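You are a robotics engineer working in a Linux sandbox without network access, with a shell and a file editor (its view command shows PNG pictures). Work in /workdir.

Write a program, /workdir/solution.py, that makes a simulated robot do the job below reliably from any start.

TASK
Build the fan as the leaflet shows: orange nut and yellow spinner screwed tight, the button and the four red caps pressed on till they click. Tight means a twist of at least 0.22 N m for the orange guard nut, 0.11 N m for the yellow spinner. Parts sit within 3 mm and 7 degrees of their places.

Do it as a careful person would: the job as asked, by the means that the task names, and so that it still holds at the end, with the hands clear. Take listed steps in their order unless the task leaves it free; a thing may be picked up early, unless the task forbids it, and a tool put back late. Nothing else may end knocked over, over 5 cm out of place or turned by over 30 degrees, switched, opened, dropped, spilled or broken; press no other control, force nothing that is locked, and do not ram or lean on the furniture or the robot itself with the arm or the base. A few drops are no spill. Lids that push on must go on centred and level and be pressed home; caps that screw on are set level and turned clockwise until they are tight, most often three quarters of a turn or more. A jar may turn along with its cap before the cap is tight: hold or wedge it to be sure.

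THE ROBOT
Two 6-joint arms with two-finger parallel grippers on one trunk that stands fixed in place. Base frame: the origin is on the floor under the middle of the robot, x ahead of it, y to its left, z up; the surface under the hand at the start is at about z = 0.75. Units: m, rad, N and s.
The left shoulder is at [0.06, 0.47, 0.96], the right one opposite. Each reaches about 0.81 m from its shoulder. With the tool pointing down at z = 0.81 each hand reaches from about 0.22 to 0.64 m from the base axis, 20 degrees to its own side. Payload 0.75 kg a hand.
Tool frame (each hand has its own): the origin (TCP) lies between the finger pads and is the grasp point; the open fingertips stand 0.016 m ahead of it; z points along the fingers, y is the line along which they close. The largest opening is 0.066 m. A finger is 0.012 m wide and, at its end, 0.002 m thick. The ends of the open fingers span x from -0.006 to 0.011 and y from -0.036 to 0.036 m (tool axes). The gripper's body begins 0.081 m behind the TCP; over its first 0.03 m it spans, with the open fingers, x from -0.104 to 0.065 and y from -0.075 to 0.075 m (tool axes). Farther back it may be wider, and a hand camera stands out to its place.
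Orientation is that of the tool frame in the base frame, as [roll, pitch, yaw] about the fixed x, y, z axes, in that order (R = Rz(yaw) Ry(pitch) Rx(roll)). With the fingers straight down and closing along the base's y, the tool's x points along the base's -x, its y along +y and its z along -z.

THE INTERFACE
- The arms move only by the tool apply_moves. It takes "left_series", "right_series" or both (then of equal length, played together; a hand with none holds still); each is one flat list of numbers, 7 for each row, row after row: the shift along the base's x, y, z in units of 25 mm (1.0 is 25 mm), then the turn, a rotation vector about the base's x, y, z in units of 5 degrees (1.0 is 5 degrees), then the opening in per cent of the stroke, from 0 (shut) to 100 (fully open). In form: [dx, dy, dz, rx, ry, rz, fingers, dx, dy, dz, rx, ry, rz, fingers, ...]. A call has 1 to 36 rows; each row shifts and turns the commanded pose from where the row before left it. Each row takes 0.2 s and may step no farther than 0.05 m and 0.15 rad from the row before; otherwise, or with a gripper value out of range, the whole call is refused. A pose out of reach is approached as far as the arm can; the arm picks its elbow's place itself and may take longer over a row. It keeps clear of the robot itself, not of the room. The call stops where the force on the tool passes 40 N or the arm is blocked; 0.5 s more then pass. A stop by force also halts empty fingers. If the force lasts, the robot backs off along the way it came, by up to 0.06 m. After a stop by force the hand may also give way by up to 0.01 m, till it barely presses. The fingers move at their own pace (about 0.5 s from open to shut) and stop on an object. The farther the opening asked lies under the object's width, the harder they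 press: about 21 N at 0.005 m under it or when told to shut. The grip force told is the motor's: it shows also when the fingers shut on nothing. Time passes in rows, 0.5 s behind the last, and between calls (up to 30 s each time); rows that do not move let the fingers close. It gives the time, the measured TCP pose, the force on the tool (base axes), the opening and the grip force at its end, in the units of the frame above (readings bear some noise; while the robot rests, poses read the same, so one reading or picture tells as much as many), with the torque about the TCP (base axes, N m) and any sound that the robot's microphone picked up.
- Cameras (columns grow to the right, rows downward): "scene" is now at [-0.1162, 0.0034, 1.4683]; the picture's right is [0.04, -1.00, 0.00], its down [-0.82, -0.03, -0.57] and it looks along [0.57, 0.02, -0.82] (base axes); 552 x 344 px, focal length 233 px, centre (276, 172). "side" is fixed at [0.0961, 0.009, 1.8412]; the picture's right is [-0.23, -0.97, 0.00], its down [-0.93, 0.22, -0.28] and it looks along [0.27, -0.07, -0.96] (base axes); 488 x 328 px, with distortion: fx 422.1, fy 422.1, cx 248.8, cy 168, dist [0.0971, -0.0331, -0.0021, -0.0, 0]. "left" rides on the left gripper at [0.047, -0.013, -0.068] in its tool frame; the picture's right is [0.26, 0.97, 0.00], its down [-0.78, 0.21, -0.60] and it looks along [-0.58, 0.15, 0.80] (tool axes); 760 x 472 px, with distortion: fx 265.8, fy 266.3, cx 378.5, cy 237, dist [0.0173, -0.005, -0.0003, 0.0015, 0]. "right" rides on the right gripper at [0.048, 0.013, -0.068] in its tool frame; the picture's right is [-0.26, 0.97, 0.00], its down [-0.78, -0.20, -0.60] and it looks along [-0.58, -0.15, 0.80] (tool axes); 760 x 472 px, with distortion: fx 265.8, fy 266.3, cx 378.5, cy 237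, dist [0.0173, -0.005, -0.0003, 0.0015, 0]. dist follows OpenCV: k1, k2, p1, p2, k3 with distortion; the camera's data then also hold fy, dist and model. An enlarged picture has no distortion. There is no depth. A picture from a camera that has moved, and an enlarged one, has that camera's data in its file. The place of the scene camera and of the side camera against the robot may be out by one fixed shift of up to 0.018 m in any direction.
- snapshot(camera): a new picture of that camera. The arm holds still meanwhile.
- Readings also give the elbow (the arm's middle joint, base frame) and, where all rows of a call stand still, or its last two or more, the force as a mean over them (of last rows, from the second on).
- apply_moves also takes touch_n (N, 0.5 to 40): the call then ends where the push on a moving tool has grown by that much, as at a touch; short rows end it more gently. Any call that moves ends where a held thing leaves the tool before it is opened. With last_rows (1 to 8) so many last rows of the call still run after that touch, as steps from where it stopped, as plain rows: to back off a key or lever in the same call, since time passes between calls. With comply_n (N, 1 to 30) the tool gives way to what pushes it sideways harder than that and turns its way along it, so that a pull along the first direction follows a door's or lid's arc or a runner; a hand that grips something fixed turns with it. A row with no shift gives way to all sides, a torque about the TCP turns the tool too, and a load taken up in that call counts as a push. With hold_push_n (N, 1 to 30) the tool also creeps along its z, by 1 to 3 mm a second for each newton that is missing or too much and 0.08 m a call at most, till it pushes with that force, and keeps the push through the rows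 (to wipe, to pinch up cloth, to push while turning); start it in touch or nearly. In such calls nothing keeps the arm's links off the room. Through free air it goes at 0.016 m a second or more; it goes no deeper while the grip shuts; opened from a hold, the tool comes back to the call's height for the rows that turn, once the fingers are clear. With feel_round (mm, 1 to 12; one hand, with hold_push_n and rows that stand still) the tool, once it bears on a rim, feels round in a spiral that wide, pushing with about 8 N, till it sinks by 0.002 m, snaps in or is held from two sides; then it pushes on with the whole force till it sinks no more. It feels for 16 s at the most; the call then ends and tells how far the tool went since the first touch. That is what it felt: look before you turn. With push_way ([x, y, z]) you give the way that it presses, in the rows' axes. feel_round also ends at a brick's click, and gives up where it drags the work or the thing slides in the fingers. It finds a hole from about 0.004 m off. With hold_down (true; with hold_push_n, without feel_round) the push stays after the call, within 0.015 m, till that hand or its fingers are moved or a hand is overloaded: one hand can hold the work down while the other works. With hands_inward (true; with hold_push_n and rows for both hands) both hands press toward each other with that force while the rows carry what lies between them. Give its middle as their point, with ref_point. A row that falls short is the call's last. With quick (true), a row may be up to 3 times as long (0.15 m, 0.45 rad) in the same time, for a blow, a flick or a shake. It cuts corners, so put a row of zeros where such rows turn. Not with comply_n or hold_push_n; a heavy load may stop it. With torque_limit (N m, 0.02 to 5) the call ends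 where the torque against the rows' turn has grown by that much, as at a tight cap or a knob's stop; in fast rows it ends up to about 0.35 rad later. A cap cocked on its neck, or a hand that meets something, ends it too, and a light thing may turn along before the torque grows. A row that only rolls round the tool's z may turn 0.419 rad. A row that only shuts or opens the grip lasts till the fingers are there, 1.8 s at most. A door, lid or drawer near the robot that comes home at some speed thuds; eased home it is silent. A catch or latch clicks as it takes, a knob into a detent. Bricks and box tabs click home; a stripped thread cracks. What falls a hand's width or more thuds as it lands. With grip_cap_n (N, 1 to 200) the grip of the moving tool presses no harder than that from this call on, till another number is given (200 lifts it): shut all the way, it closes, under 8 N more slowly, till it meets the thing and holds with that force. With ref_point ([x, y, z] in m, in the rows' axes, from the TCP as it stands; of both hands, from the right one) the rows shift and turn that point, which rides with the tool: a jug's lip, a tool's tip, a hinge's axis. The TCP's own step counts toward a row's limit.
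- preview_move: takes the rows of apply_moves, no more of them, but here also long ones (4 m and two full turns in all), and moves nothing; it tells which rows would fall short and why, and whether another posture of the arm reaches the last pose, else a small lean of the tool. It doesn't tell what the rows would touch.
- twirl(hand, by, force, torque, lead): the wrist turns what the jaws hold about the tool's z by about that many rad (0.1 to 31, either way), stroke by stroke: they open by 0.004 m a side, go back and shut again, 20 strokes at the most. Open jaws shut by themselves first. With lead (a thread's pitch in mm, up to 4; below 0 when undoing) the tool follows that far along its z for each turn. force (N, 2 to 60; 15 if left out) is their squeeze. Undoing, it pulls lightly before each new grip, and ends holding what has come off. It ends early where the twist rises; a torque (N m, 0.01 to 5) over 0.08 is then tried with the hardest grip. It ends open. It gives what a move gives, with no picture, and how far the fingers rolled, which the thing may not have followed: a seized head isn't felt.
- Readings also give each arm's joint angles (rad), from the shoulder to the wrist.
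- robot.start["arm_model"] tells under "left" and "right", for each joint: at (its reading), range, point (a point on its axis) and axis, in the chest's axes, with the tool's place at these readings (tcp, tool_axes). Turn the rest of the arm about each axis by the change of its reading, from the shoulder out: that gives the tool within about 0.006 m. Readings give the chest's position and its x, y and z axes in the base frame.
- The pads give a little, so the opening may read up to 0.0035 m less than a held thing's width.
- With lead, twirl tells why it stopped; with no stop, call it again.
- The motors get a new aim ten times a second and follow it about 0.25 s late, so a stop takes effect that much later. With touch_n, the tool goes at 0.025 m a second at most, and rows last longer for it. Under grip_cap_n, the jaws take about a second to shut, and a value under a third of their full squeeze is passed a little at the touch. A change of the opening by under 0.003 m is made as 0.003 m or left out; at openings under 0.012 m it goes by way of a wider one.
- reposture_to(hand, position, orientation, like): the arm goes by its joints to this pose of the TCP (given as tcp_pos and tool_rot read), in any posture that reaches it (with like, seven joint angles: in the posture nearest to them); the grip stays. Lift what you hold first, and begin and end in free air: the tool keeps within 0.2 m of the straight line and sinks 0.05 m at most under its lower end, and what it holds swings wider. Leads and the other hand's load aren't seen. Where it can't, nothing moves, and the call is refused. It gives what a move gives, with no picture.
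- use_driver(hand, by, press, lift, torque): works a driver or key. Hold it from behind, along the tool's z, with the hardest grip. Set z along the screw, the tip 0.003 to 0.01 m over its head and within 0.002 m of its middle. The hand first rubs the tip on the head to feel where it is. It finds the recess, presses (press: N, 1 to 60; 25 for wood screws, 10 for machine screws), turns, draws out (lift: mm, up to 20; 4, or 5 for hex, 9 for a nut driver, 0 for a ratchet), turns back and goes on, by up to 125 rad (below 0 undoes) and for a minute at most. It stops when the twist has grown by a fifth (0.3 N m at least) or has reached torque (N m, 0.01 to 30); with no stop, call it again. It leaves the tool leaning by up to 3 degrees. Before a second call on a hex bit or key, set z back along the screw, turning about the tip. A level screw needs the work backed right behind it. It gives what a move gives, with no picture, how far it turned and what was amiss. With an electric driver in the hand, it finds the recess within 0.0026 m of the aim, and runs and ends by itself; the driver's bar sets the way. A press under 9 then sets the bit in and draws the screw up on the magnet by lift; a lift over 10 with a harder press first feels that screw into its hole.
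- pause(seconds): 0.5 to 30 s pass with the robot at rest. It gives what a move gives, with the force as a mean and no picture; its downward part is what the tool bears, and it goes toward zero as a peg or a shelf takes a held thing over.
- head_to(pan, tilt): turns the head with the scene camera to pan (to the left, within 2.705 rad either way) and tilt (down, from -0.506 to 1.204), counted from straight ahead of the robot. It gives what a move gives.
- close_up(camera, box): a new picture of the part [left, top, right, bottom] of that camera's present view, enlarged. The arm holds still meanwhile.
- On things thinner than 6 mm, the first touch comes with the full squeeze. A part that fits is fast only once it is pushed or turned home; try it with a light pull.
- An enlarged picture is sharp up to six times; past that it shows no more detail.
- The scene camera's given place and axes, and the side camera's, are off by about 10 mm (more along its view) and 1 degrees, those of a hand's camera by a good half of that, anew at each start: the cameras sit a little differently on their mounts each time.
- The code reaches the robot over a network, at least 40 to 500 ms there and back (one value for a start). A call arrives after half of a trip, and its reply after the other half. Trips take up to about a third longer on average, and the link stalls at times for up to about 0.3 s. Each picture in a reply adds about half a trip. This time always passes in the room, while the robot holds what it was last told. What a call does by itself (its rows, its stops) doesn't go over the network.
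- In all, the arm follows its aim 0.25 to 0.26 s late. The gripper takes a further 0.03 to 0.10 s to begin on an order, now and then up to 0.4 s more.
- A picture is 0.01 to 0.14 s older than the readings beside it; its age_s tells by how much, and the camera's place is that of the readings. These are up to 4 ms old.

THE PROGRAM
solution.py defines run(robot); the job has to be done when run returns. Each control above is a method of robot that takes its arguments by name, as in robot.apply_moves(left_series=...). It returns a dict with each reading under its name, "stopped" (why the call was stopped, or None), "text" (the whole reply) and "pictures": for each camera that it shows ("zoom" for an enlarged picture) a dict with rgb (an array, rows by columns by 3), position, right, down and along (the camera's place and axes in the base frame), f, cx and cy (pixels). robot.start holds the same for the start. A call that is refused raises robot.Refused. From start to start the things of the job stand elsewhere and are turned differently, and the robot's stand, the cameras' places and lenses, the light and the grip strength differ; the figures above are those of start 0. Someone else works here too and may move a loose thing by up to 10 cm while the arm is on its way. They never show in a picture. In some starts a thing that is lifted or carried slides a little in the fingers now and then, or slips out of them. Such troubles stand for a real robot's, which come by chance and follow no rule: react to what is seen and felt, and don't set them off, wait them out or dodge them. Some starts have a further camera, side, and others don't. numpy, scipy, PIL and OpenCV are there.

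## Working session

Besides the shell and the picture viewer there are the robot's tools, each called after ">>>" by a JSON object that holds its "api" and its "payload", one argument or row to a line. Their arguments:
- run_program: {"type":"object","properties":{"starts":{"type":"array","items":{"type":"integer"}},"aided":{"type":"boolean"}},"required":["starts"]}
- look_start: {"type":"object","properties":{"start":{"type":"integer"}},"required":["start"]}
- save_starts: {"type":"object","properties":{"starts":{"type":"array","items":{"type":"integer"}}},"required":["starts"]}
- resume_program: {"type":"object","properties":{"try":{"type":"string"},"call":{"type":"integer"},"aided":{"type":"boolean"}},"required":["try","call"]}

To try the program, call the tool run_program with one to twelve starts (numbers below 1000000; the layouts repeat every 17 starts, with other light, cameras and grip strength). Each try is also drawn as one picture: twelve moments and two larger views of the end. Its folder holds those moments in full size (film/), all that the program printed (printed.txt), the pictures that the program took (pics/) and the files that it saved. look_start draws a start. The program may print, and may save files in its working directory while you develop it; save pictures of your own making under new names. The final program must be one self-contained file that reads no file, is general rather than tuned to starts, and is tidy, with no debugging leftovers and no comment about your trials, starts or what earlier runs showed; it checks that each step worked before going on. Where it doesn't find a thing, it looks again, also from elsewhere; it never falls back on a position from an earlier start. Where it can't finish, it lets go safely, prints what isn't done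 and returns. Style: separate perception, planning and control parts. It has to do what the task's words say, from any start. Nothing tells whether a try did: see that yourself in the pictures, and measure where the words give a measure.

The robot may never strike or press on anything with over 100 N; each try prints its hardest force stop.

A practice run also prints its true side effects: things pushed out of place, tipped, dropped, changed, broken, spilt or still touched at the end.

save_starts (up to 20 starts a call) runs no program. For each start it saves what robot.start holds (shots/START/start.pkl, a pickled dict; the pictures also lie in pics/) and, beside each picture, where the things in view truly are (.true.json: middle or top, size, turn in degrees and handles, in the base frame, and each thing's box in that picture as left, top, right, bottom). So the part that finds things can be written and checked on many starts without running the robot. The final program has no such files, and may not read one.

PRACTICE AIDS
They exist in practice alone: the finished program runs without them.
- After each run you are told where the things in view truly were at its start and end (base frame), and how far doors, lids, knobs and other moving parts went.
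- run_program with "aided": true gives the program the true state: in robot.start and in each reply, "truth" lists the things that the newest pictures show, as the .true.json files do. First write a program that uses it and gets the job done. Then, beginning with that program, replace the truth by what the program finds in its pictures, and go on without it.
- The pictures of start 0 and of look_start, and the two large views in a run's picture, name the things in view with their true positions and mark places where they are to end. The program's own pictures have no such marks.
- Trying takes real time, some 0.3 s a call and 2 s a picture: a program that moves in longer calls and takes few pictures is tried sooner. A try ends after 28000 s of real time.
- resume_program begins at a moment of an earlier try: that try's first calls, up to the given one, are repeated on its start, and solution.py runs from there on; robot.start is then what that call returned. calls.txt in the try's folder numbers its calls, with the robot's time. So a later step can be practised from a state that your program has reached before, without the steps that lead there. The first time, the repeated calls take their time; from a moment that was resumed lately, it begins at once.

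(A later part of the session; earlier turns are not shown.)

```bash
cd /workdir; cat src/k_arm.py src/l_crew.py
```

```text
# ======================================================================================
# Control: the arms
# ======================================================================================

SLACK = np.array([5, 11, 5, 3.5, 3, 5]) * 1e-3      # how far friction lets each joint trail its aim
SAG = np.array([0, -11, -13, 0, 0, 0]) * 1e-3       # how far each joint's aim lies from it under the arm's weight
READING_NOISE = np.repeat([0.07 * MM, 1.2e-3], 3)
JOINT_NOISE = 0.5e-3
ROW_UNITS = np.repeat([25 * MM, 5 * DEG], 3)
MOST_ROWS = 36
FULL_GRIP, SOFT_GRIP = 200, 5.5


class Setback(Exception):
    """Something did not go as planned; the caller may look again and retry."""


class Link:
    """Passes calls to the robot, keeps its newest readings and counts the clicks that it hears."""

    def __init__(self, robot):
        self.robot, self.readings, self.clicks = robot, robot.start, 0

    def call(self, name, **arguments):
        try:
            reply = getattr(self.robot, name)(**arguments)
        except self.robot.Refused as refusal:
            raise Setback(f"{name} was refused: {refusal}") from None
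        if "left_tcp_pos" in reply:
            self.readings = reply
        self.clicks += any(sound in str(reply.get("heard")) for sound in ("snap", "click"))
        return reply


class Arm:
    """Moves one hand. Poses given to it and by it are true ones: the readings with their errors taken out."""

    def __init__(self, link, side):
        self.link, self.side = link, side
        self.chain = Chain(link.readings, side)
        self.lens = Lens(inverse(self.read_tool()) @ View(link.readings["pictures"][side]).told, self.chain)
        self.fingers = self.opening
        self.lose_aim()

    def reading(self, name):
        return self.link.readings[f"{self.side}_{name}"]

    def read_tool(self):
        return pose(self.reading("tcp_pos"), Rotation.from_euler("xyz", self.reading("tool_rot")).as_matrix())

    def read_angles(self):
        """The joint readings, made finer by the tool's readings."""
        coarse = self.chain.signs * np.array(self.reading("joint angles"))[Chain.MOVING]
        slope = self.chain.jacobian(coarse) / READING_NOISE[:, None]
        miss = difference(self.read_tool(), self.chain.forward(coarse)) / READING_NOISE
        return coarse + np.linalg.solve(slope.T @ slope + np.eye(6) / JOINT_NOISE ** 2, slope.T @ miss)

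    @property
    def angles(self):
        return self.read_angles() + self.lens.errors[6:]

    @property
    def tool(self):
        return self.chain.forward(self.angles)

    @property
    def opening(self):
        return self.reading("opening")

    @property
    def twist(self):
        """The torque against a clockwise turn of the hand, with the wrist's friction in it."""
        return -float(self.read_tool()[:3, 2] @ self.reading("torque"))

    def lose_aim(self):
        """Falls back on an estimate of the aimed pose, which the robot has set by itself."""
        self.sag, self.lead = SAG, np.zeros(6)      # the lead is how far each aim is ahead to overcome friction
        self.aim, self.aim_known = self.chain.forward(self.read_angles() + SAG), False

    def learn_aim(self):
        """Sets the aimed pose outright, so that it is known exactly. The hand has to be in free air."""
        if not self.aim_known:
            self.link.call("reposture_to", hand=self.side, position=self.aim[:3, 3].tolist(),
                           orientation=Rotation.from_matrix(self.aim[:3, :3]).as_euler("xyz").tolist(),
                           like=list(self.reading("joint angles")))
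            self.aim_known = True

    def send(self, steps, **options):
        """Plays steps of the aimed pose, one to a row."""
        percent = float(np.clip(100 * self.fingers / FULL_OPENING, 0, 100))
        series = [float(x) for step in steps for x in (*(step / ROW_UNITS), percent)]
        reply = self.link.call("apply_moves", **{self.side + "_series": series}, **options)
        for step in steps:
            self.aim = nudged(self.aim, step)
        stopped = reply["stopped"] or ("out of reach" if "out of reach" in reply["text"] else None)
        if stopped or "hold_push_n" in options:
            self.lose_aim()
        if stopped:
            raise Setback(f"the {self.side} arm stopped: {stopped}")

    def shift_aim(self, step):
        count = int(np.ceil(max(length(step[:3]) / 0.01, length(step[3:]) / 0.05, 1e-3)))
        self.send([step / count] * count)

    def follow(self, path):
        """Runs through joint angles, one set to a row, leading each joint by its friction."""
        for first in range(0, len(path), MOST_ROWS):
            previous, aims = self.angles, [self.chain.solve(self.aim)]
            self.sag = aims[0] - self.read_angles() - self.lead
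            for angles in path[first:first + MOST_ROWS]:
                self.lead = np.clip(self.lead + 4 * (angles - previous), -SLACK, SLACK)
                aims.append(angles - self.lens.errors[6:] + self.sag + self.lead)
                previous = angles
            poses = [self.chain.forward(aim) for aim in aims]
            self.send([difference(b, a) for a, b in zip(poses, poses[1:])])

    def move(self, target, speed=0.5):
        self.follow(line(self.chain, self.angles, target, speed))

    def roll(self, angle):
        """Turns the last joint alone."""
        count = int(np.ceil(abs(angle) / 0.4))
        self.send([np.r_[0, 0, 0, self.aim[:3, 2] * angle / count]] * count)

    def nudge(self, step):
        """Shifts the aimed pose by a small step, whatever the hand has reached."""
        before = self.angles
        asked = self.chain.solve(nudged(self.tool, step)) - before
        self.shift_aim(step)
        self.lead = np.clip(self.lead + asked - (self.angles - before), -SLACK, SLACK)

    def miss(self, target, point=np.zeros(3)):
        """How far a point that rides with the tool is from where a target pose would have it."""
        return apply(target, point) - apply(self.tool, point)

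    def creep(self, target, point=np.zeros(3), way=-UP, steered=np.inf, press=9 * MM):
        """Steps along a way to a pose, keeping a point that rides with the tool on its line.

        It steers for the given distance only, and ends early at a click or where the hand has fallen
        behind its aim by press. Gives the distance that is left.
        """
        behind, first, clicks = 0.0, apply(self.tool, point), self.link.clicks
        while True:
            tool, miss = self.tool, self.miss(target, point)
            here, left = apply(tool, point), miss @ way
            if left < 0.8 * MM or behind > press or self.link.clicks > clicks:
                return left
            forward = np.clip(0.7 * left, 1.2 * MM, 4 * MM)
            step = np.r_[forward * way, 0, 0, 0]
            if (here - first) @ way < steered:
                turn = difference(target, tool)[3:]
                turn = 0.5 * turn * (np.abs(turn) > np.array([0.5, 0.5, 0.15]) * DEG)
                step += np.r_[0.6 * (miss - left * way) - np.cross(turn, here - tool[:3, 3]), turn]
            self.nudge(step)
            behind = max(0.0, behind + forward - (apply(self.tool, point) - here) @ way)

    def ease(self):
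        """Takes the push and the lead off the joints, so that the hand rests where it is."""
        self.lead = np.zeros(6)
        self.shift_aim(difference(self.chain.forward(self.read_angles() + self.sag), self.aim))

    def open_to(self, opening):
        self.fingers = opening
        self.send([np.zeros(6)] * 2)

    def shut(self, force=FULL_GRIP):
        self.fingers = 0.0
        self.send([np.zeros(6)] * 2, grip_cap_n=force)

    def holds(self, kind):
        return -5 * MM < self.opening - GRIPS[kind].width < 3 * MM and self.opening > 1 * MM

# ======================================================================================
# Control: looking about
# ======================================================================================

HEAD_TILT = 0.96
PARKED = {"left": pose([0.28, 0.5, 1.04], facing(0)), "right": pose([0.28, -0.5, 1.04], facing(0))}
# Views of a landmark: the hand's heading against the arm's, its lean, how far short it stops, and its height.
FOOT_VIEWS = [(0, 0, 0.12, 0.99), (1.3, 0, 0.12, 0.99), (-1.3, 0, 0.12, 0.99), (0, 0.5, 0.14, 0.98)]
GUARD_VIEWS = [(0, 0.4, 0.18, 0.92), (1.3, 0, 0.1, 0.92), (2.5, 0, 0.1, 0.92), (-1.3, 0, 0.1, 0.92),
               (-2.5, 0, 0.1, 0.92)]
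SWEEP_VIEWS = [(0, 0.25, 0.14, 1.0), (1.2, 0.1, 0.1, 1.0), (-1.2, 0.1, 0.1, 1.0)]


def viewpoint(chain, point, turn, tilt, short, height):
    yaw = heading(point - chain.shoulder) + turn
    return chain.drawn_in(pose(np.r_[(point - short * level(yaw))[:2], height], facing(yaw, tilt)), 15 * MM)


def around(kind, place, margin=12 * MM):
    """Points that frame a part in a picture."""
    outline = circle(kind.radius + margin, 8)
    return apply(place, np.vstack([np.c_[outline, np.full(8, z)] for z in (-margin, kind.height + margin)]))


class Crew:
    """The arms and cameras, and what they have found out about the work place."""

    def __init__(self, robot):
        self.link = Link(robot)
        self.arms = {side: Arm(self.link, side) for side in PARKED}
        self.chains = {side: arm.chain for side, arm in self.arms.items()}
        self.scene = self.world = None

    def shoot(self, camera, lens, subjects=(), opening=None):
        """A wide view, and an enlarged one of each set of points."""
        shot = lens.shot([View(self.link.call("snapshot", camera=camera)["pictures"][camera], lens.gains)], opening)
        for points in subjects:
            box = shot.views[0].box_around(apply(inverse(shot.camera), points))
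            if box[2] - box[0] < 0.8 * shot.views[0].size[0]:
                shot.views.append(View(self.link.call("close_up", camera=camera, box=box)["pictures"]["zoom"], lens.gains))
        return shot

    def look(self, arm, *subjects):
        return self.shoot(arm.side, arm.lens, subjects, arm.opening)

    def overview(self, board):
        """The whole board as the head sees it, enlarged in three tiles."""
        tile = np.array(list(itertools.product((-0.2, 0.25), (-0.19, 0.19), (0, 0.06))))
        return self.shoot("scene", self.scene, [apply(board, tile + [0, y, 0]) for y in (0.33, -0.33, 0)])

    def travel(self, arm, target, opening=None, load=None):
        """Takes a hand through free air, while the other one keeps out of the way."""
        for other in self.arms.values():
            if other is not arm and target is not PARKED[arm.side]:
                self.park(other)
        path = plan_route(arm.chain, arm.angles, target, Obstacles(self.world), max(arm.opening, opening or 0), load,
                          1.0 if load is None else 0.7)
        if path is None:
            raise Setback(f"the {arm.side} hand finds no free way")
        arm.fingers = arm.fingers if opening is None else opening
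        arm.follow(path)
        arm.learn_aim()

    def park(self, arm):
        if length(arm.miss(PARKED[arm.side])) > 50 * MM:
            self.travel(arm, PARKED[arm.side])

    def try_viewpoint(self, arm, target):
        """Takes an open hand to a viewpoint, if that can be reached safely."""
        if not np.isfinite(arm.chain.strain(target)):
            return False
        if Obstacles(self.world).room(arm.chain, target, FULL_OPENING) < 20 * MM:
            return False
        self.travel(arm, target, FULL_OPENING)
        return True

    def begin(self):
        """Clears the head's view, finds the board and the large parts and learns the errors of cameras and joints."""
        for arm in self.arms.values():
            arm.learn_aim()
            arm.fingers = FULL_OPENING
            arm.follow(arc(arm.chain, arm.angles, PARKED[arm.side], 1.0))
        for tilt in (HEAD_TILT, HEAD_TILT - 0.1, HEAD_TILT + 0.1):
            shot = self.first_look(tilt)
            if self.world:
                break
        else:
            raise Setback("the board or the fan's foot is nowhere to be seen")
        landmarks = self.world.parts
        sightings = [sight_landmark(self.scene, shot, part, self.world.without(part).loose, 6 * MM) for part in landmarks]
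        for arm in self.arms.values():
            self.calibrate_arm(arm, sightings)

    def first_look(self, tilt):
        self.link.call("head_to", pan=0.0, tilt=tilt)
        wide = View(self.link.call("snapshot", camera="scene")["pictures"]["scene"])
        self.scene = Lens(wide.told)
        self.scene.gains = white_balance(self.scene.shot([wide]), WORK_PLACE, (0.08, 0.25))
        shot = self.shoot("scene", self.scene)
        board = find_board(shot)
        if board is not None:
            shot = self.overview(board)
            feet = search(shot, FOOT, board[:3, 3], BOARD_HALF)
            if feet and feet[0][0] > LEAST_SCORE[FOOT]:
                self.world = World(board, Part(FOOT, feet[0][1]), [])
                find_missing(shot, self.world, (REAR, PROPELLER, FRONT))
        return shot

    def calibrate_arm(self, arm, sightings):
        """Looks at the large parts from several postures, and at the fingers."""
        world, lens = self.world, arm.lens
        lenses = [self.scene] + [other.lens for other in self.arms.values()]
        guard = min(world.loose or [world.foot],
                    key=lambda part: length(part.place[:3, 3] - arm.chain.shoulder) + (part.kind is PROPELLER))
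        views = [(world.foot, view) for view in FOOT_VIEWS] + [(guard, view) for view in GUARD_VIEWS]
        fingers = marks = 0
        for landmark, view in views:
            if not self.try_viewpoint(arm, viewpoint(arm.chain, landmark.place[:3, 3], *view)):
                continue
            if not marks:
                lens.gains = lens.gains * white_balance(self.look(arm), world.board[:3, 3], BOARD_HALF - 0.04, world.parts)
            shot = self.look(arm)
            found = [sight_fingers(lens, shot.views[0], arm.opening, fingers < 2)]
            found += [sight_landmark(lens, shot, part, [other for other in world.parts if other is not part],
                                     80 * MM if marks < 2 else 10 * MM if marks < 4 else 5 * MM) for part in world.parts]
            fingers, marks = fingers + bool(found[0]), marks + any(found[1:])
            sightings += found
            calibrate(lenses, [sighting for sighting in sightings if sighting])
        arm.open_to(30 * MM)
        tips = self.look(arm, apply(arm.tool, level_grid(np.zeros(3), (0.03, 0.03), 0.03).reshape(-1, 3)))
        sightings.append(sight_fingers(lens, tips.views[-1], arm.opening, False))
        calibrate(lenses, [sighting for sighting in sightings if sighting])
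        if marks < 3 or not fingers:
            raise Setback(f"the {arm.side} hand's camera does not show the parts and the fingers well enough")

    def survey(self):
        """Finds the board, the fan and the loose parts afresh, from the head and then from the hands."""
        world = self.world
        for arm in self.arms.values():
            self.park(arm)
        shot = self.overview(world.board)
        board = find_board(shot)
        world.board, world.loose = world.board if board is None else board, []
        fan_found = track_fan(shot, world, 4 * MM) or track_fan(shot, world, 130 * MM)
        find_missing(shot, world, dict.fromkeys(missing_kinds(world)))
        for view, y in itertools.product(SWEEP_VIEWS, (-0.3, -0.1, 0.1, 0.3)):
            if fan_found and not missing_kinds(world):
                return
            arm = self.arms["left" if y > 0 else "right"]
            if self.try_viewpoint(arm, viewpoint(arm.chain, apply(world.board, [0, y, 0]), *view)):
                shot = self.look(arm)
                fan_found = fan_found or track_fan(shot, world, 130 * MM)
                find_missing(shot, world, dict.fromkeys(missing_kinds(world)))
        if not fan_found:
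            raise Setback("the fan is nowhere to be seen")
```

```bash
cd /workdir; cat src/m_skills.py src/n_job.py
```

```text
# ======================================================================================
# Control: handling the parts
# ======================================================================================

RETRY_OFFSETS = np.array([(0, 0, 0), (0, 0, 0), (1, 0, 0), (-1, 0, 0), (0, 1, 0), (0, -1, 0)]) * MM
WOUND_BACK, STROKE = -2.75, 5.2     # the wrist's angle before a stroke of screwing, and the stroke
MOST_STROKES = 12


@dataclass
class Load:
    """A part in a hand."""
    arm: Arm
    part: Part
    held: np.ndarray        # its pose in the tool frame
    origin: np.ndarray      # where it was taken from

    @property
    def kind(self):
        return self.part.kind

    @property
    def place(self):
        return self.arm.tool @ self.held

    @property
    def cloud(self):
        return apply(self.held, self.kind.cloud[::3])


class Hands(Crew):
    """The single actions of the job. Each one checks its result and raises a Setback if that is amiss."""
    load = None

    def find_fan(self, shot, load=()):
        if not any(track_fan(shot, self.world, within, load) for within in (4 * MM, 25 * MM, 120 * MM)):
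            raise Setback("the fan is not where it was")
        if self.world.on_fan(REAR) and not self.world.on_fan(FRONT):
            track_shaft(shot, self.world, load)

    def find_again(self, arm, part):
        """Measures a part from close by. Tells whether it lies as it was thought to."""
        world, before = self.world, part.place
        shot = self.look(arm, around(part.kind, part.place, 20 * MM))
        if part in world.fan:
            self.find_fan(shot)
        else:
            part.place = refind(shot, world, part)
            if part.place is None:
                world.forget(part)
                raise Setback(f"the {part.kind.name} is not where it was")
        change = difference(part.place, before)
        return length(change[:3]) < 10 * MM and length(change[3:]) < 8 * DEG

    def grasp(self, plan):
        """Shuts a hand on a part. If the part turns out to lie otherwise, it only notes that and gives False."""
        arm, part = self.arms[plan.side], plan.part
        self.travel(arm, backed(part.place @ plan.hold, LOOK_BACK), GRIPS[part.kind].wide)
        if not self.find_again(arm, part):
            return False
        goal = part.place @ plan.hold
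        arm.move(backed(goal, 35 * MM))
        arm.move(backed(goal, 14 * MM))
        if arm.creep(goal, way=goal[:3, 2], press=7 * MM) > 3 * MM:
            raise Setback(f"the fingers did not get round the {part.kind.name}")
        arm.shut()
        if not arm.holds(part.kind):
            raise Setback(f"the fingers shut to {arm.opening / MM:.0f} mm on the {part.kind.name}")
        return True

    def take(self, plan):
        """Lifts a part and measures how it lies in the hand."""
        if not self.grasp(plan):
            return False
        arm, part = self.arms[plan.side], plan.part
        held = inverse(arm.tool) @ part.place
        held = shifted(held, [0, inverse(plan.hold)[1, 3] - held[1, 3], 0])
        self.world.forget(part)
        self.load = Load(arm, part, held, part.place)
        arm.move(lifted(arm.tool, 15 * MM), 0.3)
        arm.move(arm.chain.drawn_in(lifted(arm.tool, 30 * MM)))
        self.watch_load()
        return True

    def watch_load(self, *subjects):
        """Checks that the part is still in the hand and measures how it lies there."""
        load = self.load
        if not load.arm.holds(load.kind):
            raise Setback(f"the {load.kind.name} has slipped out of the fingers")
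        shot = self.look(load.arm, np.vstack([around(load.kind, load.place, 8 * MM), *subjects]))
        held = held_pose(shot, load.kind, load.held, self.world.parts)
        if held is None:
            raise Setback(f"the {load.kind.name} does not show in the hand")
        load.held, load.part.place = held, shot.tool @ held
        return shot

    def carry(self, place):
        load = self.load
        self.travel(load.arm, load.arm.chain.drawn_in(place @ inverse(load.held)), load=load.cloud)

    def let_go(self, arm, opening):
        """Opens the fingers and draws them off the part."""
        arm.ease()
        arm.open_to(opening)
        self.load = None
        arm.move(backed(arm.tool, 20 * MM), 0.3)
        arm.move(arm.chain.drawn_in(backed(arm.tool, LOOK_BACK - 20 * MM)))

    def set_down(self, spot, hold):
        """Leaves the part in the hand at a spot on the board."""
        load = self.load
        arm, part = load.arm, load.part
        self.travel(arm, arm.chain.drawn_in(lifted(spot @ hold, 35 * MM)), load=load.cloud)
        self.watch_load()
        goal = plan_lowering(arm.chain, self.world, load.kind, spot, hold, load.held)
        arm.move(lifted(goal, 12 * MM))
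        arm.creep(lifted(goal, -4 * MM), load.held[:3, 3], press=5 * MM)
        part.place = settled(load.place)
        self.let_go(arm, GRIPS[part.kind].wide)
        self.world.loose.append(part)
        self.find_again(arm, part)

    def drag(self, plan):
        """Draws the fan along the board, taking some of its weight so that its feet slide."""
        before = plan.part.place
        if not self.grasp(plan):
            return
        arm = self.arms[plan.side]
        start = arm.tool
        goal = plan.spot @ inverse(before) @ start
        try:
            for _ in range(7):
                if arm.miss(start)[2] > -4 * MM:
                    arm.nudge(np.r_[7 * MM * UP, 0, 0, 0])
            for tool in waypoints(start, goal, int(length(arm.miss(goal)) / (15 * MM)) + 3)[1:] + [goal]:
                step = difference(lifted(tool, 4 * MM), arm.tool)
                arm.nudge(step * min(1, 25 * MM / length(step[:3])))
                if not arm.holds(plan.part.kind):
                    raise Setback("the fan has slipped out of the fingers")
        finally:
            motion = difference(arm.tool, start) * [1, 1, 0, 0, 0, 1]
            self.world.move_fan(nudged(plan.part.place, motion) @ inverse(plan.part.place))
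        arm.ease()
        self.let_go(arm, GRIPS[plan.part.kind].wide)
        self.find_fan(self.look(arm))

    def sight_seat(self, step):
        """Measures the part in the hand and the fan in the same pictures."""
        frame = around(CAP, lifted(self.world.seat(step), max(0.0, step.entry - CAP.height)))
        self.find_fan(self.watch_load(frame), [self.load.part])

    def choose_turn(self, step):
        turn = plan_seating(self.load.arm.chain, self.world, step, self.load.held)
        if turn is None:
            raise Setback(f"the {step.kind.name} cannot be brought to its seat as it lies in the hand")
        return turn

    def insert(self, step, turn, offset):
        """Lowers the part in the hand onto its seat. Gives how high over its home it has come to rest."""
        arm, point = self.load.arm, self.load.held[:3, 3]
        goal = shifted(self.world.seat(step) @ turn @ inverse(self.load.held), offset)
        for _ in range(4):
            arm.creep(lifted(goal, step.entry + 5 * MM), point)
            if length(arm.miss(goal, point)[:2]) < 0.6 * MM:
                break
            arm.move(lifted(goal, step.entry + HOVER + 4 * MM))
        arm.creep(lifted(goal, -4 * MM), point, steered=np.inf if step.kind is REAR else 5 * MM)
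        return -arm.miss(goal, point)[2]

    def press(self, arm, clicks):
        """Pushes down ever harder until there are more clicks than this."""
        for _ in range(6):
            if self.link.clicks == clicks:
                arm.nudge(np.r_[-4 * MM * UP, 0, 0, 0])

    def bring_home(self, step):
        """Puts the part in the hand on its seat, clicks it on if it clicks, and lets go."""
        load, world = self.load, self.world
        arm, clicks = load.arm, self.link.clicks
        self.carry(lifted(world.seat(step) @ self.choose_turn(step), step.over + 25 * MM))
        self.sight_seat(step)
        turn = self.choose_turn(step)
        self.carry(lifted(world.seat(step) @ turn, step.over + HOVER + 6 * MM))
        for offset in RETRY_OFFSETS:
            goal = world.seat(step) @ turn @ inverse(load.held)
            arm.creep(lifted(goal, step.entry + HOVER), load.held[:3, 3])
            self.sight_seat(step)
            if self.insert(step, turn, offset) < (step.entry + step.rest) / 2 or self.link.clicks > clicks:
                break
            arm.ease()
            arm.move(lifted(arm.tool, HOVER + 6 * MM), 0.3)
        else:
            raise Setback(f"the {step.kind.name} does not go onto its seat")
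        if step.clicks:
            self.press(arm, clicks)
        load.part.place = load.place @ inverse(turn)
        self.let_go(arm, GRIPS[step.kind].loose)
        world.fit(load.part, step)
        return self.link.clicks > clicks

    def height_on_seat(self, arm, step):
        """How high over its home a fitted part sits. One that is off its seat counts as loose again."""
        world, part = self.world, self.world.fitted[step]
        shot = self.look(arm, around(step.kind, part.place, 15 * MM))
        del world.fitted[step]
        self.find_fan(shot, [part])
        seat = world.seat(step)
        guess = seat @ pose((inverse(seat) @ part.place)[2, 3] * UP, rot_z(heading((inverse(seat) @ part.place)[:3, 0])))
        place = seated_pose(shot, world, step, guess)
        if place is None:
            raise Setback(f"the {step.kind.name} does not show on its seat")
        part.place, error = place, inverse(seat) @ place
        if length(error[:2, 3]) > 2.5 * MM or tilt_of(error) > 5 * DEG or error[2, 3] > step.rest + 2 * MM:
            world.loose.append(part)
            return None
        world.fit(part, step)
        return error[2, 3]

    def centre_over(self, arm, step):
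        """Brings the open fingers down around a part on the shaft, with the wrist wound back."""
        goal = screwing_pose(arm.chain, step, self.world.foot.place, WOUND_BACK)
        self.travel(arm, lifted(goal, SCREW_LOOK), GRIPS[step.kind].wide)
        self.find_fan(self.look(arm, around(step.kind, self.world.fitted[step].place, 15 * MM)))
        goal = screwing_pose(arm.chain, step, self.world.foot.place, WOUND_BACK)
        arm.move(lifted(goal, 12 * MM))
        if arm.creep(goal, press=7 * MM) > 3 * MM:
            raise Setback(f"the fingers did not get round the {step.kind.name}")
        arm.ease()
        return goal

    def run_down(self, arm, step, idle):
        """One stroke with a soft grip. Tells whether the part has come up snug."""
        arm.shut(SOFT_GRIP)
        if not arm.holds(step.kind):
            raise Setback(f"the fingers shut to {arm.opening / MM:.0f} mm on the {step.kind.name}")
        for _ in range(4):
            arm.roll(STROKE / 4)
            if arm.twist > idle + 0.08:
                return True
        return False

    def tighten(self, arm, step, idle):
        """One stroke with the full grip, in small steps. Tells whether the part is tight."""
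        arm.shut()
        while arm.angles[5] < WOUND_BACK + STROKE:
            arm.roll(0.03 if arm.twist > idle + 0.08 else 0.1)
            if arm.twist > idle + step.twist:
                return True
        return False

    def screw_on(self, step):
        """Screws a part on that sits on the start of its thread."""
        arm = min(self.arms.values(), key=lambda arm: screwing_cost(arm.chain, step, self.world.foot.place))
        goal, snug, idles = self.centre_over(arm, step), False, []
        for stroke in range(MOST_STROKES):
            arm.roll(0.15)
            idles.append(arm.twist)
            idle = np.median(idles)
            if snug or stroke >= 8:
                if self.tighten(arm, step, idle):
                    self.let_go(arm, GRIPS[step.kind].wide)
                    return arm
                snug = False
            else:
                snug = self.run_down(arm, step, idle)
            arm.open_to(GRIPS[step.kind].wide)
            arm.roll(WOUND_BACK - arm.angles[5])
            miss = arm.miss(goal)
            if length(miss[:2]) > 2 * MM or abs(miss[2]) > 2.5 * MM:
                goal = self.centre_over(arm, step)
        raise Setback(f"the {step.kind.name} does not come tight")

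    def push_on(self, step):
        """Presses a part on with the shut fingertips. Tells whether it clicked."""
        part, clicks = self.world.fitted[step], self.link.clicks
        plan = plan_push(self.chains, self.world, step)
        if not plan.part:
            raise Setback(f"the top of the {step.kind.name} cannot be reached")
        arm = self.arms[plan.side]
        self.travel(arm, arm.chain.drawn_in(lifted(self.world.seat(step) @ plan.hold, 30 * MM)), GRIPS[step.kind].wide)
        self.find_fan(self.look(arm, around(step.kind, part.place)))
        goal = self.world.seat(step) @ plan.hold
        arm.shut()
        arm.move(lifted(goal, 15 * MM))
        arm.creep(lifted(goal, -4 * MM))
        self.press(arm, clicks)
        arm.ease()
        arm.move(arm.chain.drawn_in(lifted(arm.tool, 30 * MM)))
        arm.open_to(GRIPS[step.kind].wide)
        return arm, self.link.clicks > clicks

# ======================================================================================
# Control: the job
# ======================================================================================

MOST_ACTIONS = 70
MOST_SETBACKS = 16


class Job(Hands):
    """Works through the leaflet, and picks up again after setbacks."""

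    def __init__(self, robot):
        super().__init__(robot)
        self.station = None         # where the fan is to be built
        self.unfastened = None      # the step whose part is on its seat but not yet tight or clicked on
        self.surveyed = False

    @property
    def undone(self):
        return [self.unfastened] * bool(self.unfastened) + (self.world.steps_left if self.world else STEPS)

    def next_transfer(self):
        world = self.world
        if self.station is not None:
            plan = plan_next(self.chains, world, self.station)
            if plan.part:
                return plan
        self.station = plan_station(self.chains, world)
        plan = plan_next(self.chains, world, self.station)
        if not plan.part:
            raise Setback(f"no way is found to fit the {world.steps_left[0].kind.name}")
        return plan

    def fit(self, plan):
        step, arm = plan.step, self.arms[plan.side]
        clicked = self.bring_home(step)
        self.unfastened = step if step.twist or (step.clicks and not clicked) else None
        if self.height_on_seat(arm, step) is None:
            self.unfastened = None

    def fasten(self, step):
        if step.twist:
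            arm, sure = self.screw_on(step), True
        else:
            arm, sure = self.push_on(step)
        height = self.height_on_seat(arm, step)
        if height is not None and height > (2.5 if sure else 1.2) * MM:
            raise Setback(f"the {step.kind.name} stays {height / MM:.1f} mm over its home")
        self.unfastened = None

    def act(self):
        """Does the next thing that is due."""
        if self.load:
            return self.put_back()
        if not self.surveyed:
            self.survey()
            self.surveyed = True
        if self.unfastened:
            return self.fasten(self.unfastened)
        at_station = self.station is not None and stands_at(self.world, self.station)
        plan = self.next_transfer()
        if plan.part in self.world.fan:
            self.station = None
            self.drag(plan)
        elif self.take(plan):
            if plan.step:
                self.fit(plan)
            else:
                self.set_down(plan.spot, plan.hold)
        if at_station:
            self.station = self.world.foot.place

    def put_back(self):
        """Returns the part in the hand to where it was taken from, or lets it be if that fails."""
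        load = self.load
        self.surveyed = False
        try:
            self.set_down(load.origin, inverse(load.held))
        finally:
            if self.load:
                self.let_go(load.arm, FULL_OPENING)

    def recover(self):
        """Frees the hands from whatever they were at."""
        self.surveyed = False
        if self.load and not self.load.arm.holds(self.load.kind):
            self.load = None
        obstacles = Obstacles(self.world)
        for arm in self.arms.values():
            if self.load and arm is self.load.arm:
                arm.ease()
                arm.move(arm.chain.drawn_in(lifted(arm.tool, 30 * MM)), 0.3)
            elif obstacles.room(arm.chain, arm.tool, arm.opening) < 10 * MM:
                self.let_go(arm, min(FULL_OPENING, arm.opening + 8 * MM))

    def work(self):
        setbacks, troubled = 0, False
        for _ in range(MOST_ACTIONS):
            if not self.undone or setbacks > MOST_SETBACKS:
                break
            try:
                if troubled:
                    troubled = False
                    self.recover()
                self.act()
            except Setback as setback:
                print(f"Setback: {setback}.")
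                setbacks, troubled = setbacks + 1, True

    def finish(self):
        """Leaves nothing in the hands and takes them clear of the work."""
        self.recover()
        if self.load:
            self.put_back()
        for arm in self.arms.values():
            self.park(arm)


def run(robot):
    job = Job(robot)
    try:
        job.begin()
        job.work()
        job.finish()
    except Setback as setback:
        print(f"Stopped: {setback}.")
    if job.undone:
        print("Not done: " + ", ".join(step.kind.name for step in job.undone) + ".")
    else:
        print("The fan is built.")
```

```bash
cd /workdir; cat src/a_geometry.py src/b_mesh.py src/c_shapes.py src/d_kin.py src/d_world.py
```

```text
"""Builds the desk fan as its leaflet shows.

The file has four parts: geometry and part shapes, perception, planning and control.
Lengths are in metres and angles in radians; a pose is a 4 x 4 matrix.
"""
import functools
import itertools
from dataclasses import dataclass, field, replace

import cv2
import numpy as np
from scipy.spatial import cKDTree
from scipy.spatial.transform import Rotation

# ======================================================================================
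# Geometry
# ======================================================================================

MM = 1e-3
DEG = np.pi / 180
UP = np.array([0.0, 0.0, 1.0])


def unit(v):
    v = np.asarray(v, float)
    return v / np.maximum(np.linalg.norm(v, axis=-1, keepdims=True), 1e-12)


def length(v):
    return float(np.linalg.norm(v))


def wrap(angle, period=2 * np.pi):
    return (angle + period / 2) % period - period / 2


def shortfall(value, ample):
    """By what share a value falls short of an ample one."""
    return np.maximum(0, 1 - value / ample)


def heading(v):
    return float(np.arctan2(v[1], v[0]))


def level(angle):
    """The horizontal unit vector with this heading."""
    return np.array([np.cos(angle), np.sin(angle), 0.0])


def rot(vector):
    return cv2.Rodrigues(np.asarray(vector, float))[0]


def rotvec(matrix):
    return Rotation.from_matrix(matrix[:3, :3]).as_rotvec()


def rot_y(angle):
    return rot([0, angle, 0])


def rot_z(angle):
    return rot(UP * angle)


def rot_between(a, b):
    """The smallest rotation that takes the direction a to the direction b."""
    axis = np.cross(a, b)
    if length(axis) < 1e-9:
        axis = np.cross(a, [0.6, 0.8, 0])
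    return rot(unit(axis) * angle_between(a, b))


def angle_between(a, b):
    return float(np.arctan2(length(np.cross(a, b)), np.dot(a, b)))


def pose(position=(0, 0, 0), rotation=None):
    t = np.eye(4)
    t[:3, 3] = position
    if rotation is not None:
        t[:3, :3] = rotation
    return t


def inverse(t):
    return pose(-t[:3, :3].T @ t[:3, 3], t[:3, :3].T)


def apply(t, points):
    return np.asarray(points) @ t[:3, :3].T + t[:3, 3]


def nudged(t, step):
    """The pose shifted by step[:3] and turned about its own origin by step[3:], in the outer frame."""
    return pose(t[:3, 3] + step[:3], rot(step[3:]) @ t[:3, :3])


def shifted(t, shift):
    return pose(shift) @ t


def lifted(t, height):
    return shifted(t, height * UP)


def backed(t, distance):
    """The pose drawn back along its own z."""
    return t @ pose(-distance * UP)


def turns_about_z(angles):
    return np.array([pose(rotation=rot_z(angle)) for angle in angles])


def difference(a, b):
    """The step that nudges the pose b to the pose a."""
    return np.r_[a[:3, 3] - b[:3, 3], rotvec(a[:3, :3] @ b[:3, :3].T)]


def tilt_of(t):
    return angle_between(t[:3, 2], UP)


def righted(t):
    """The pose with its z turned straight up."""
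    return pose(t[:3, 3], rot_between(t[:3, 2], UP) @ t[:3, :3])
# ======================================================================================
# Part shapes
# ======================================================================================

GREEN, BLUE, RED, ORANGE, YELLOW, DARK, CREAM, STEEL, WOOD, FINGER, HIDDEN = range(11)
BACKDROP = -1


class Mesh:
    """A painted surface of flat four-sided faces, with the edges that the faces share."""

    def __init__(self, *lofts):
        self.lofts = lofts
        points, faces, paints, edges = [], [], [], []
        for rings, paint in lofts:
            first_point, first_face = sum(map(len, points)), sum(map(len, faces))
            bands, sides = len(rings) - 1, rings.shape[1]
            p = first_point + np.arange((bands + 1) * sides).reshape(bands + 1, sides)
            f = first_face + np.arange(bands * sides).reshape(bands, sides)
            p_next, f_before = np.roll(p, -1, 1), np.roll(f, 1, 1)
            points.append(rings.reshape(-1, 3))
            faces.append(np.stack([p[:-1], p_next[:-1], p_next[1:], p[1:]], -1).reshape(-1, 4))
            paints.append(np.repeat(np.broadcast_to(paint, bands), sides))
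            edges.append(np.stack([p[:-1], p[1:], f_before, f], -1).reshape(-1, 4))
            edges.append(np.stack([p[1:-1], p_next[1:-1], f[1:], f[:-1]], -1).reshape(-1, 4))
            if np.allclose(rings[0], rings[-1]):
                edges.append(np.stack([p[0], p_next[0], f[0], f[-1]], -1))
        self.points, self.faces = np.vstack(points), np.vstack(faces)
        self.paints, edges = np.concatenate(paints), np.vstack(edges)
        # An edge is (start, end, the face on its left seen from outside, the face on its right).
        self.edges = edges[np.linalg.norm(self.points[edges[:, 0]] - self.points[edges[:, 1]], axis=1) > 1e-7]
        quads = self.points[self.faces]
        self.normals = unit(np.cross(quads[:, 2] - quads[:, 0], quads[:, 3] - quads[:, 1]))
        self.centres = quads.mean(1)


def joined(*bodies):
    """One mesh from (mesh, pose) pairs."""
    return Mesh(*((apply(place, rings), paint) for mesh, place in bodies for rings, paint in mesh.lofts))


def circle(radius, sides):
    angles = np.arange(sides) * 2 * np.pi / sides
    return radius * np.stack([np.cos(angles), np.sin(angles)], -1)


def square(half, sides):
    """A square drawn with as many points as circle() uses; sides is a multiple of eight."""
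    points = circle(1, sides)
    return half * points / np.abs(points).max(1, keepdims=True)


def loft(sections, paint, place=None):
    """Joins (outline, height) sections given in millimetres, from the underside outwards and up."""
    rings = np.array([np.c_[outline, np.full(len(outline), z)] for outline, z in sections]) * MM
    return (rings if place is None else apply(place, rings)), paint


def lathe(profile, paint, sides=32, place=None):
    """A solid of revolution from (radius, height) pairs in millimetres."""
    return loft([(circle(r, sides), z) for r, z in profile], paint, place)


def prism(sections, paint, place=None):
    """A loft that is closed at both ends."""
    (low, z0), (high, z1) = sections[0], sections[-1]
    ends = [(np.broadcast_to(np.mean(o, 0), np.shape(o)), np.mean(z)) for o, z in ((low, z0), (high, z1))]
    return loft([ends[0], *sections, ends[1]], paint, place)


def ring(inner, outer, low, high):
    return [(inner, low), (outer, low), (outer, high), (inner, high), (inner, low)]

# Every part's own frame has its origin in the middle of its underside and z up its axis.
# The foot's origin lies under the shaft, with x towards the toe.
PIN_ANGLES = np.pi / 4 + np.arange(4) * np.pi / 2
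PIN_CIRCLE = 99 * MM
PEG = np.array([100, 0, 20]) * MM
TABLE_TOP, BOARD_TOP = 0.750, 0.757
BOARD_HALF = np.array([0.155, 0.4])
WORK_PLACE = np.array([0.5, 0.0, BOARD_TOP])        # the middle of the space ahead that both arms reach


def on_pin_circle(angle):
    return pose(level(angle) * PIN_CIRCLE, rot_z(angle))


def shaft_mesh():
    """The threaded boss and the shaft on top of the motor."""
    return Mesh(lathe([(13.5, 97.3), (13.5, 112.5), (5.9, 112.5), (5.9, 117), (2.95, 117), (2.95, 155), (2, 156),
                       (0, 156)], [CREAM] * 2 + [STEEL] * 5, 24))


def foot_mesh():
    plate = np.array([(125.1, 0), (124.7, 17.9), (119.5, 31.4), (109.3, 41.4), (96.1, 46.4), (40.1, 55.3), (-8, 62.6),
                      (-21.6, 61.2), (-37.2, 55.8), (-51.7, 44.3), (-61.7, 28.2), (-65.2, 12.8), (-65.7, 0),
                      (-65.6, -29.8), (-57.6, -49.5), (-40.5, -62.2), (-22.1, -64.4), (-8.1, -62.2), (40, -54.4),
                      (96, -45.8), (109.2, -41.2), (119.5, -31.3), (124.6, -17.9)])
    inset = plate + 1.5 * unit(np.roll(plate, -1, 0) - np.roll(plate, 1, 0))[:, ::-1] * [-1, 1]
    key = square(14.8, 8)[1::2]
    lofts = [prism([(inset, 2.2), (plate, 5.2), (plate, 18.2), (inset, 20.7)], CREAM),
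             lathe([(0, 30), (28, 30), (36.1, 42), (36.1, 93), (34.1, 95), (0, 95)], CREAM),
             prism([(key, 95), (key, 97.3)], DARK),
             *shaft_mesh().lofts,
             lathe([(2.9, 20), (2.9, 29.3), (2.3, 29.9), (0, 29.9)], DARK, 16, pose(PEG * [1, 1, 0]))]
    bracket = np.vstack([circle(15.7, 16)[:9], [(-19, -43), (19, -43)]])
    for angle in (0, np.pi):
        place = pose(63 * MM * UP, rot_z(angle) @ rot([np.pi / 2, 0, 0]))
        lofts.append(prism([(bracket, 37.5), (bracket, 43.6)], CREAM, place))
        lofts.append(lathe([(8.75, 43.6), (8.75, 49.4), (7.2, 50.9), (0, 50.9)], GREEN, 24, place))
    return Mesh(*lofts)


def rear_guard_mesh():
    hole, hub = square(15.55, 48), circle(37.05, 48)
    lug = np.vstack([np.roll(circle(8.9, 24), 6, 0)[:13], [(-13, 8.9), (-13, -8.9)]])
    lofts = [lathe(ring(82.95, 88, 33.8, 42.1), GREEN, 96),
             loft([(hole, 0), (hub, 0), (hub, 3.1), (hole, 3.1), (hole, 0)], GREEN)]
    for angle in PIN_ANGLES:
        lofts.append(prism([(lug, 37.4), (lug, 42)], GREEN, on_pin_circle(angle)))
        lofts.append(lathe([(2.95, 42), (2.95, 54.2), (2.35, 54.8), (0, 54.8)], GREEN, 16, on_pin_circle(angle)))
    return Mesh(*lofts)


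def front_guard_mesh():
    bridge = np.array([(-14, -6.1), (-6, -6.1), (-6, 6.1), (-14, 6.1)])
    lofts = [lathe(ring(83.05, 88, 0, 6), GREEN, 96),
             lathe([(0, 41), (20, 41), (20, 53.5), (18, 55.8), (13.1, 55.8), (0, 56)], [GREEN] * 4 + [CREAM])]
    for angle in PIN_ANGLES:
        lofts.append(lathe(ring(3.65, 9, 0, 3.9), GREEN, 24, on_pin_circle(angle)))
        lofts.append(prism([(bridge, 0), (bridge, 3.9)], GREEN, on_pin_circle(angle)))
    return Mesh(*lofts)


def propeller_mesh():
    blade = np.array([(13.4, -5.3, 5.7), (39.9, -17.9, 4.1), (47.5, -20.6, 3.9), (55, -20.7, 4), (62.3, -16.9, 4.7),
                      (68.2, -8.3, 6), (71.3, 4.5, 7.8), (70.4, 18.4, 9.8), (63.9, 32.9, 12.1), (54.4, 42.1, 14.2),
                      (46.4, 44.8, 15.4), (39, 42, 16.6), (27.5, 21.3, 15.7), (21.1, 13.4, 15), (11.3, 4.8, 14.4)])
    sections = [(blade[:, :2], blade[:, 2] - 0.6), (blade[:, :2], blade[:, 2])]
    return Mesh(lathe(ring(3.35, 16.1, 0, 28), BLUE),
                *(prism(sections, BLUE, pose(rotation=rot_z(k * np.pi / 2))) for k in range(4)))


def knob_mesh(radius, shoulder, crown, height, paint):
    """A round cap with a bevelled top and a blind hole underneath; the crown is (radius, height)."""
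    return Mesh(lathe([(0, 1), (3.3, 1), (3.3, 0), (radius, 0), (radius, shoulder), crown, (0, height)],
                      [HIDDEN] * 2 + [paint] * 4))


def finger_mesh(opening):
    """Both fingers in the tool frame. Only their slim ends are modelled closely enough to be fitted."""
    sections = [(-70, -24, 26, 9, 52), (-38, -21, 24, 5, 46), (-24, -16, 16.4, 3.9, 19.7), (16, -1.4, 8.6, -0.1, 1.6)]
    lofts = []
    for side in (1, -1):
        outlines = [((np.array([(x1, y0), (x1, y1), (x0, y1), (x0, y0)]) + [0, opening / MM / 2]) * [1, side], z)
                    for z, x0, x1, y0, y1 in sections]
        lofts.append(prism([(outline[::side], z) for outline, z in outlines], [HIDDEN] * 3 + [FINGER] * 2))
    return Mesh(*lofts)


def cloud_of(*meshes, spacing=4 * MM):
    """Points spread over the surfaces of meshes."""
    points = []
    for quad in (mesh.points[face] for mesh in meshes for face in mesh.faces):
        sides = np.linalg.norm(quad - np.roll(quad, 1, 0), axis=1)
        u, v = (np.linspace(0, 1, int(span / spacing) + 2)[:, None] for span in (sides[1::2].max(), sides[::2].max()))
        near, far = quad[0] + u * (quad[1] - quad[0]), quad[3] + u * (quad[2] - quad[3])
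        points.append((near + v[:, None] * (far - near)).reshape(-1, 3))
    points = np.vstack(points)
    return points[np.unique(np.floor(points / spacing), axis=0, return_index=True)[1]]


class Kind:
    """One kind of part. The cage is the profile of a guard's wires, which are too thin to be fitted."""

    def __init__(self, name, mesh, paint, period=0.0, cage=None):
        self.name, self.mesh, self.paint, self.cage = name, mesh, paint, cage
        self.period = period        # the turn about its axis after which it looks the same; 0 for round parts
        self.radius = np.linalg.norm(mesh.points[:, :2], axis=1).max()
        self.height = mesh.points[:, 2].max()

    def cloud(self):
        return cloud_of(self.mesh, *([Mesh(lathe(self.cage, HIDDEN))] if self.cage else []))


FOOT = Kind("foot", foot_mesh(), CREAM, 2 * np.pi)
REAR = Kind("rear guard", rear_guard_mesh(), GREEN, np.pi / 2, [(37, 2), (62, 4), (76, 11), (84, 22), (86, 34)])
FRONT = Kind("front guard", front_guard_mesh(), GREEN, np.pi / 2, [(86, 6), (84, 18), (76, 30), (60, 39), (20, 43)])
PROPELLER = Kind("propeller", propeller_mesh(), BLUE, np.pi / 2)
NUT = Kind("nut", Mesh(lathe([(14, 0), (23.85, 0), (23.85, 13.2), (22.5, 14.1), (14, 14.1), (14, 0)], ORANGE, 48)),
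           ORANGE)
SPINNER = Kind("spinner", knob_mesh(13.47, 16.2, (10.75, 19.7), 21, YELLOW), YELLOW)
BUTTON = Kind("button", knob_mesh(10.95, 14.7, (10.2, 16.5), 17, DARK), DARK)
CAP = Kind("cap", knob_mesh(7.98, 15.85, (7.25, 17.45), 18, RED), RED)

GUARDS = Kind("guards", joined((REAR.mesh, pose()), (FRONT.mesh, pose(42.1 * MM * UP))), GREEN, np.pi / 2)
SMALL = (NUT, SPINNER, BUTTON, CAP)
ON_SHAFT = (NUT, PROPELLER, SPINNER)
# ======================================================================================
# Kinematics
# ======================================================================================

DOWN = np.diag([-1.0, 1.0, -1.0])


def facing(yaw, tilt=0.0):
    """A tool rotation: fingers down and leaning by tilt towards the heading yaw, closing across it."""
    return rot_z(yaw) @ rot_y(-tilt) @ DOWN


class Chain:
    """One arm: waist, shoulder, elbow and a three-axis wrist. With all joints at zero it points up."""
    MOVING = [0, 1, 3, 4, 5, 6]

    def __init__(self, start, side):
        model = start["arm_model"][side]
        chest = pose(start["chest position"], np.array(start["chest axes"]).T)
        _, self.shoulder, elbow, _, wrist, _ = apply(chest, np.array(model["point"])[self.MOVING])
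        self.limits = np.array(model["range"])[self.MOVING]
        self.upper, self.fore = length(elbow - self.shoulder), length(wrist - elbow)
        self.hand = length(apply(chest, model["tcp"]) - wrist)
        out = level(heading(wrist - self.shoulder))
        self.crank = np.arctan2((elbow - self.shoulder) @ out, elbow[2] - self.shoulder[2]) - model["at"][1]
        self.first_tool = chest @ pose(model["tcp"], Rotation.from_matrix(np.array(model["tool_axes"]).T).as_matrix())
        axes = np.array(model["axis"])[self.MOVING] @ chest[:3, :3].T
        self.signs = np.sign(np.sum(axes * self.jacobian(self.solve(self.first_tool))[3:].T, 1))

    def joints(self, q):
        """The places of the elbow and the wrist."""
        out = level(q[0])
        elbow = self.shoulder + self.upper * (np.sin(q[1] + self.crank) * out + np.cos(q[1] + self.crank) * UP)
        return elbow, elbow + self.fore * (np.sin(q[1] + q[2]) * out + np.cos(q[1] + q[2]) * UP)

    def forward(self, q):
        rotation = rot_z(q[0]) @ rot_y(q[1] + q[2]) @ rot_z(q[3]) @ rot_y(q[4]) @ rot_z(q[5])
        return pose(self.joints(q)[1] + self.hand * rotation[:, 2], rotation)

    def jacobian(self, q, point=np.zeros(3)):
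        """How each joint shifts a point that rides with the tool, and turns the tool."""
        elbow, wrist = self.joints(q)
        tool, forearm = self.forward(q), rot_z(q[0]) @ rot_y(q[1] + q[2]) @ rot_z(q[3])
        across = level(q[0] + np.pi / 2)
        axes = np.array([UP, across, across, forearm[:, 2], forearm[:, 1], tool[:3, 2]])
        levers = apply(tool, point) - np.array([self.shoulder, self.shoulder, elbow, wrist, wrist, wrist])
        return np.vstack([np.cross(axes, levers).T, axes.T])

    def to_wrist(self, tools):
        return tools[..., :3, 3] - self.hand * tools[..., :3, 2] - self.shoulder

    def spare(self, tools):
        """How much farther the arm could stretch than a tool pose, or each of an array of them, asks."""
        return self.upper + self.fore - np.linalg.norm(self.to_wrist(tools), axis=-1)

    def solve(self, tools):
        """The joint angles for tool poses, elbow up; a pose out of reach gives the stretched arm."""
        x, y, z = np.moveaxis(self.to_wrist(tools), -1, 0)
        waist = np.arctan2(y, x)
        bend = np.arccos(np.clip((x * x + y * y + z * z - self.upper ** 2 - self.fore ** 2)
                                 / (2 * self.upper * self.fore), -1, 1))
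        lean = (np.arctan2(np.hypot(x, y), z)
                - np.arctan2(self.fore * np.sin(bend), self.upper + self.fore * np.cos(bend)))
        cw, sw, cp, sp = np.cos(waist), np.sin(waist), np.cos(lean + bend), np.sin(lean + bend)
        forearm = np.stack([cw * cp, sw * cp, -sp, -sw, cw, 0 * cw, cw * sp, sw * sp, cp], -1)
        w = forearm.reshape(*waist.shape, 3, 3) @ tools[..., :3, :3]
        return np.stack([waist, lean - self.crank, bend + self.crank, np.arctan2(w[..., 1, 2], w[..., 0, 2]),
                         np.arccos(np.clip(w[..., 2, 2], -1, 1)), np.arctan2(w[..., 2, 1], -w[..., 2, 0])], -1)

    def strain(self, tools):
        """A cost for tool poses that grows towards the arm's limits and is infinite beyond them."""
        q, spare = self.solve(tools), self.spare(tools)
        play = np.minimum(q - self.limits[:, 0], self.limits[:, 1] - q).min(-1)
        within = (play > 0.05) & (spare > 8 * MM) & (q[..., 4] > 0.3) & (np.abs(q[..., 3]) < 2.4)
        cost = (1.5 * shortfall(spare, 40 * MM) ** 2 + 2 * shortfall(play, 0.25) ** 2
                + 4 * shortfall(q[..., 4], 0.8) ** 2 + 0.35 * q[..., 3] ** 2 + 0.03 * q[..., 5] ** 2)
        return np.where(within, cost, np.inf)

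    def drawn_in(self, tool, spare=12 * MM):
        """A tool pose, brought towards the shoulder as far as the reach asks."""
        while self.spare(tool) < spare and length(self.to_wrist(tool)[:2]) > 0.1:
            tool = shifted(tool, -3 * MM * level(heading(self.to_wrist(tool))))
        return tool

# ======================================================================================
# The leaflet's steps, and what is known of the work place
# ======================================================================================


@dataclass(eq=False)
class Step:
    """One part to be fitted. The heights are those of its underside above its home."""
    kind: Kind
    home: np.ndarray        # its pose in the foot's frame
    over: float             # where it is clear of everything below it
    entry: float            # where it meets what it goes on
    rest: float = 0.0       # where it comes to rest unless it is pressed or screwed on
    twist: float = 0.0      # the torque to tighten it with, with a margin over what the task asks
    clicks: bool = False


STEPS = [Step(BUTTON, pose(PEG + 2 * MM * UP), 8 * MM, 8 * MM, 3 * MM, clicks=True),
         Step(REAR, pose(95 * MM * UP), 61 * MM, 17.5 * MM),
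         Step(NUT, pose(98.1 * MM * UP), 57.9 * MM, 14.4 * MM, 5.4 * MM, twist=0.38),
         Step(PROPELLER, pose(117 * MM * UP), 39 * MM, 39 * MM),
         Step(SPINNER, pose(145 * MM * UP), 11 * MM, 11 * MM, 5.5 * MM, twist=0.24),
         Step(FRONT, pose(137.1 * MM * UP), 30 * MM, 12.7 * MM),
         *(Step(CAP, lifted(on_pin_circle(angle), 141 * MM), 8.8 * MM, 8.8 * MM, 3 * MM, clicks=True)
           for angle in PIN_ANGLES)]


@dataclass(eq=False)
class Part:
    kind: Kind
    place: np.ndarray


@dataclass
class World:
    board: np.ndarray
    foot: Part
    loose: list                                     # the parts that lie about; one in a hand is not among them
    fitted: dict = field(default_factory=dict)      # the part on the fan for each step, in the order of fitting

    @property
    def fan(self):
        return [self.foot, *self.fitted.values()]

    @property
    def parts(self):
        return self.fan + self.loose

    @property
    def steps_left(self):
        return [step for step in STEPS if step not in self.fitted]

    def on_fan(self, kind):
        return next((part for part in self.fan if part.kind is kind), None)

    def steps_for(self, kind):
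        """The steps that a part may be used for: the one whose turn it is, else all that are left of its kind."""
        left = self.steps_left
        return left[:1] if left[0].kind is kind else [step for step in left if step.kind is kind]

    def seat(self, step):
        """A step's home in the base frame. The rear guard has play, so what goes on its pins is reckoned from it."""
        if step.kind in (FRONT, CAP):
            return self.on_fan(REAR).place @ inverse(STEPS[1].home) @ step.home
        return self.foot.place @ step.home

    def cloud(self):
        return np.vstack([apply(part.place, part.kind.cloud) for part in self.parts])

    def forget(self, part):
        self.loose = [other for other in self.loose if other is not part]

    def fit(self, part, step):
        self.forget(part)
        self.fitted[step] = part

    def move_fan(self, motion):
        for part in self.fan:
            part.place = motion @ part.place

    def beyond_board(self, points):
        """How far points lie outside the board's edge; negative on the board."""
        return (np.abs(apply(inverse(self.board), points)[..., :2]) - BOARD_HALF).max(-1)

    def floor(self, points):
        return np.where(self.beyond_board(points) < 0, BOARD_TOP, TABLE_TOP)

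    def copy(self):
        return World(self.board, replace(self.foot), [replace(part) for part in self.loose],
                     {step: replace(part) for step, part in self.fitted.items()})

    def without(self, *parts):
        return World(self.board, self.foot, [part for part in self.loose if part not in parts], self.fitted)

    def before(self, step, foot_place):
        """The world as it will be when a step's turn has come, with the foot at a given place."""
        earlier = STEPS[:STEPS.index(step)]
        loose = [part for part in self.loose if part.kind is step.kind or all(part.kind is not s.kind for s in earlier)]
        return World(self.board, Part(FOOT, foot_place), loose, {s: Part(s.kind, foot_place @ s.home) for s in earlier})
```

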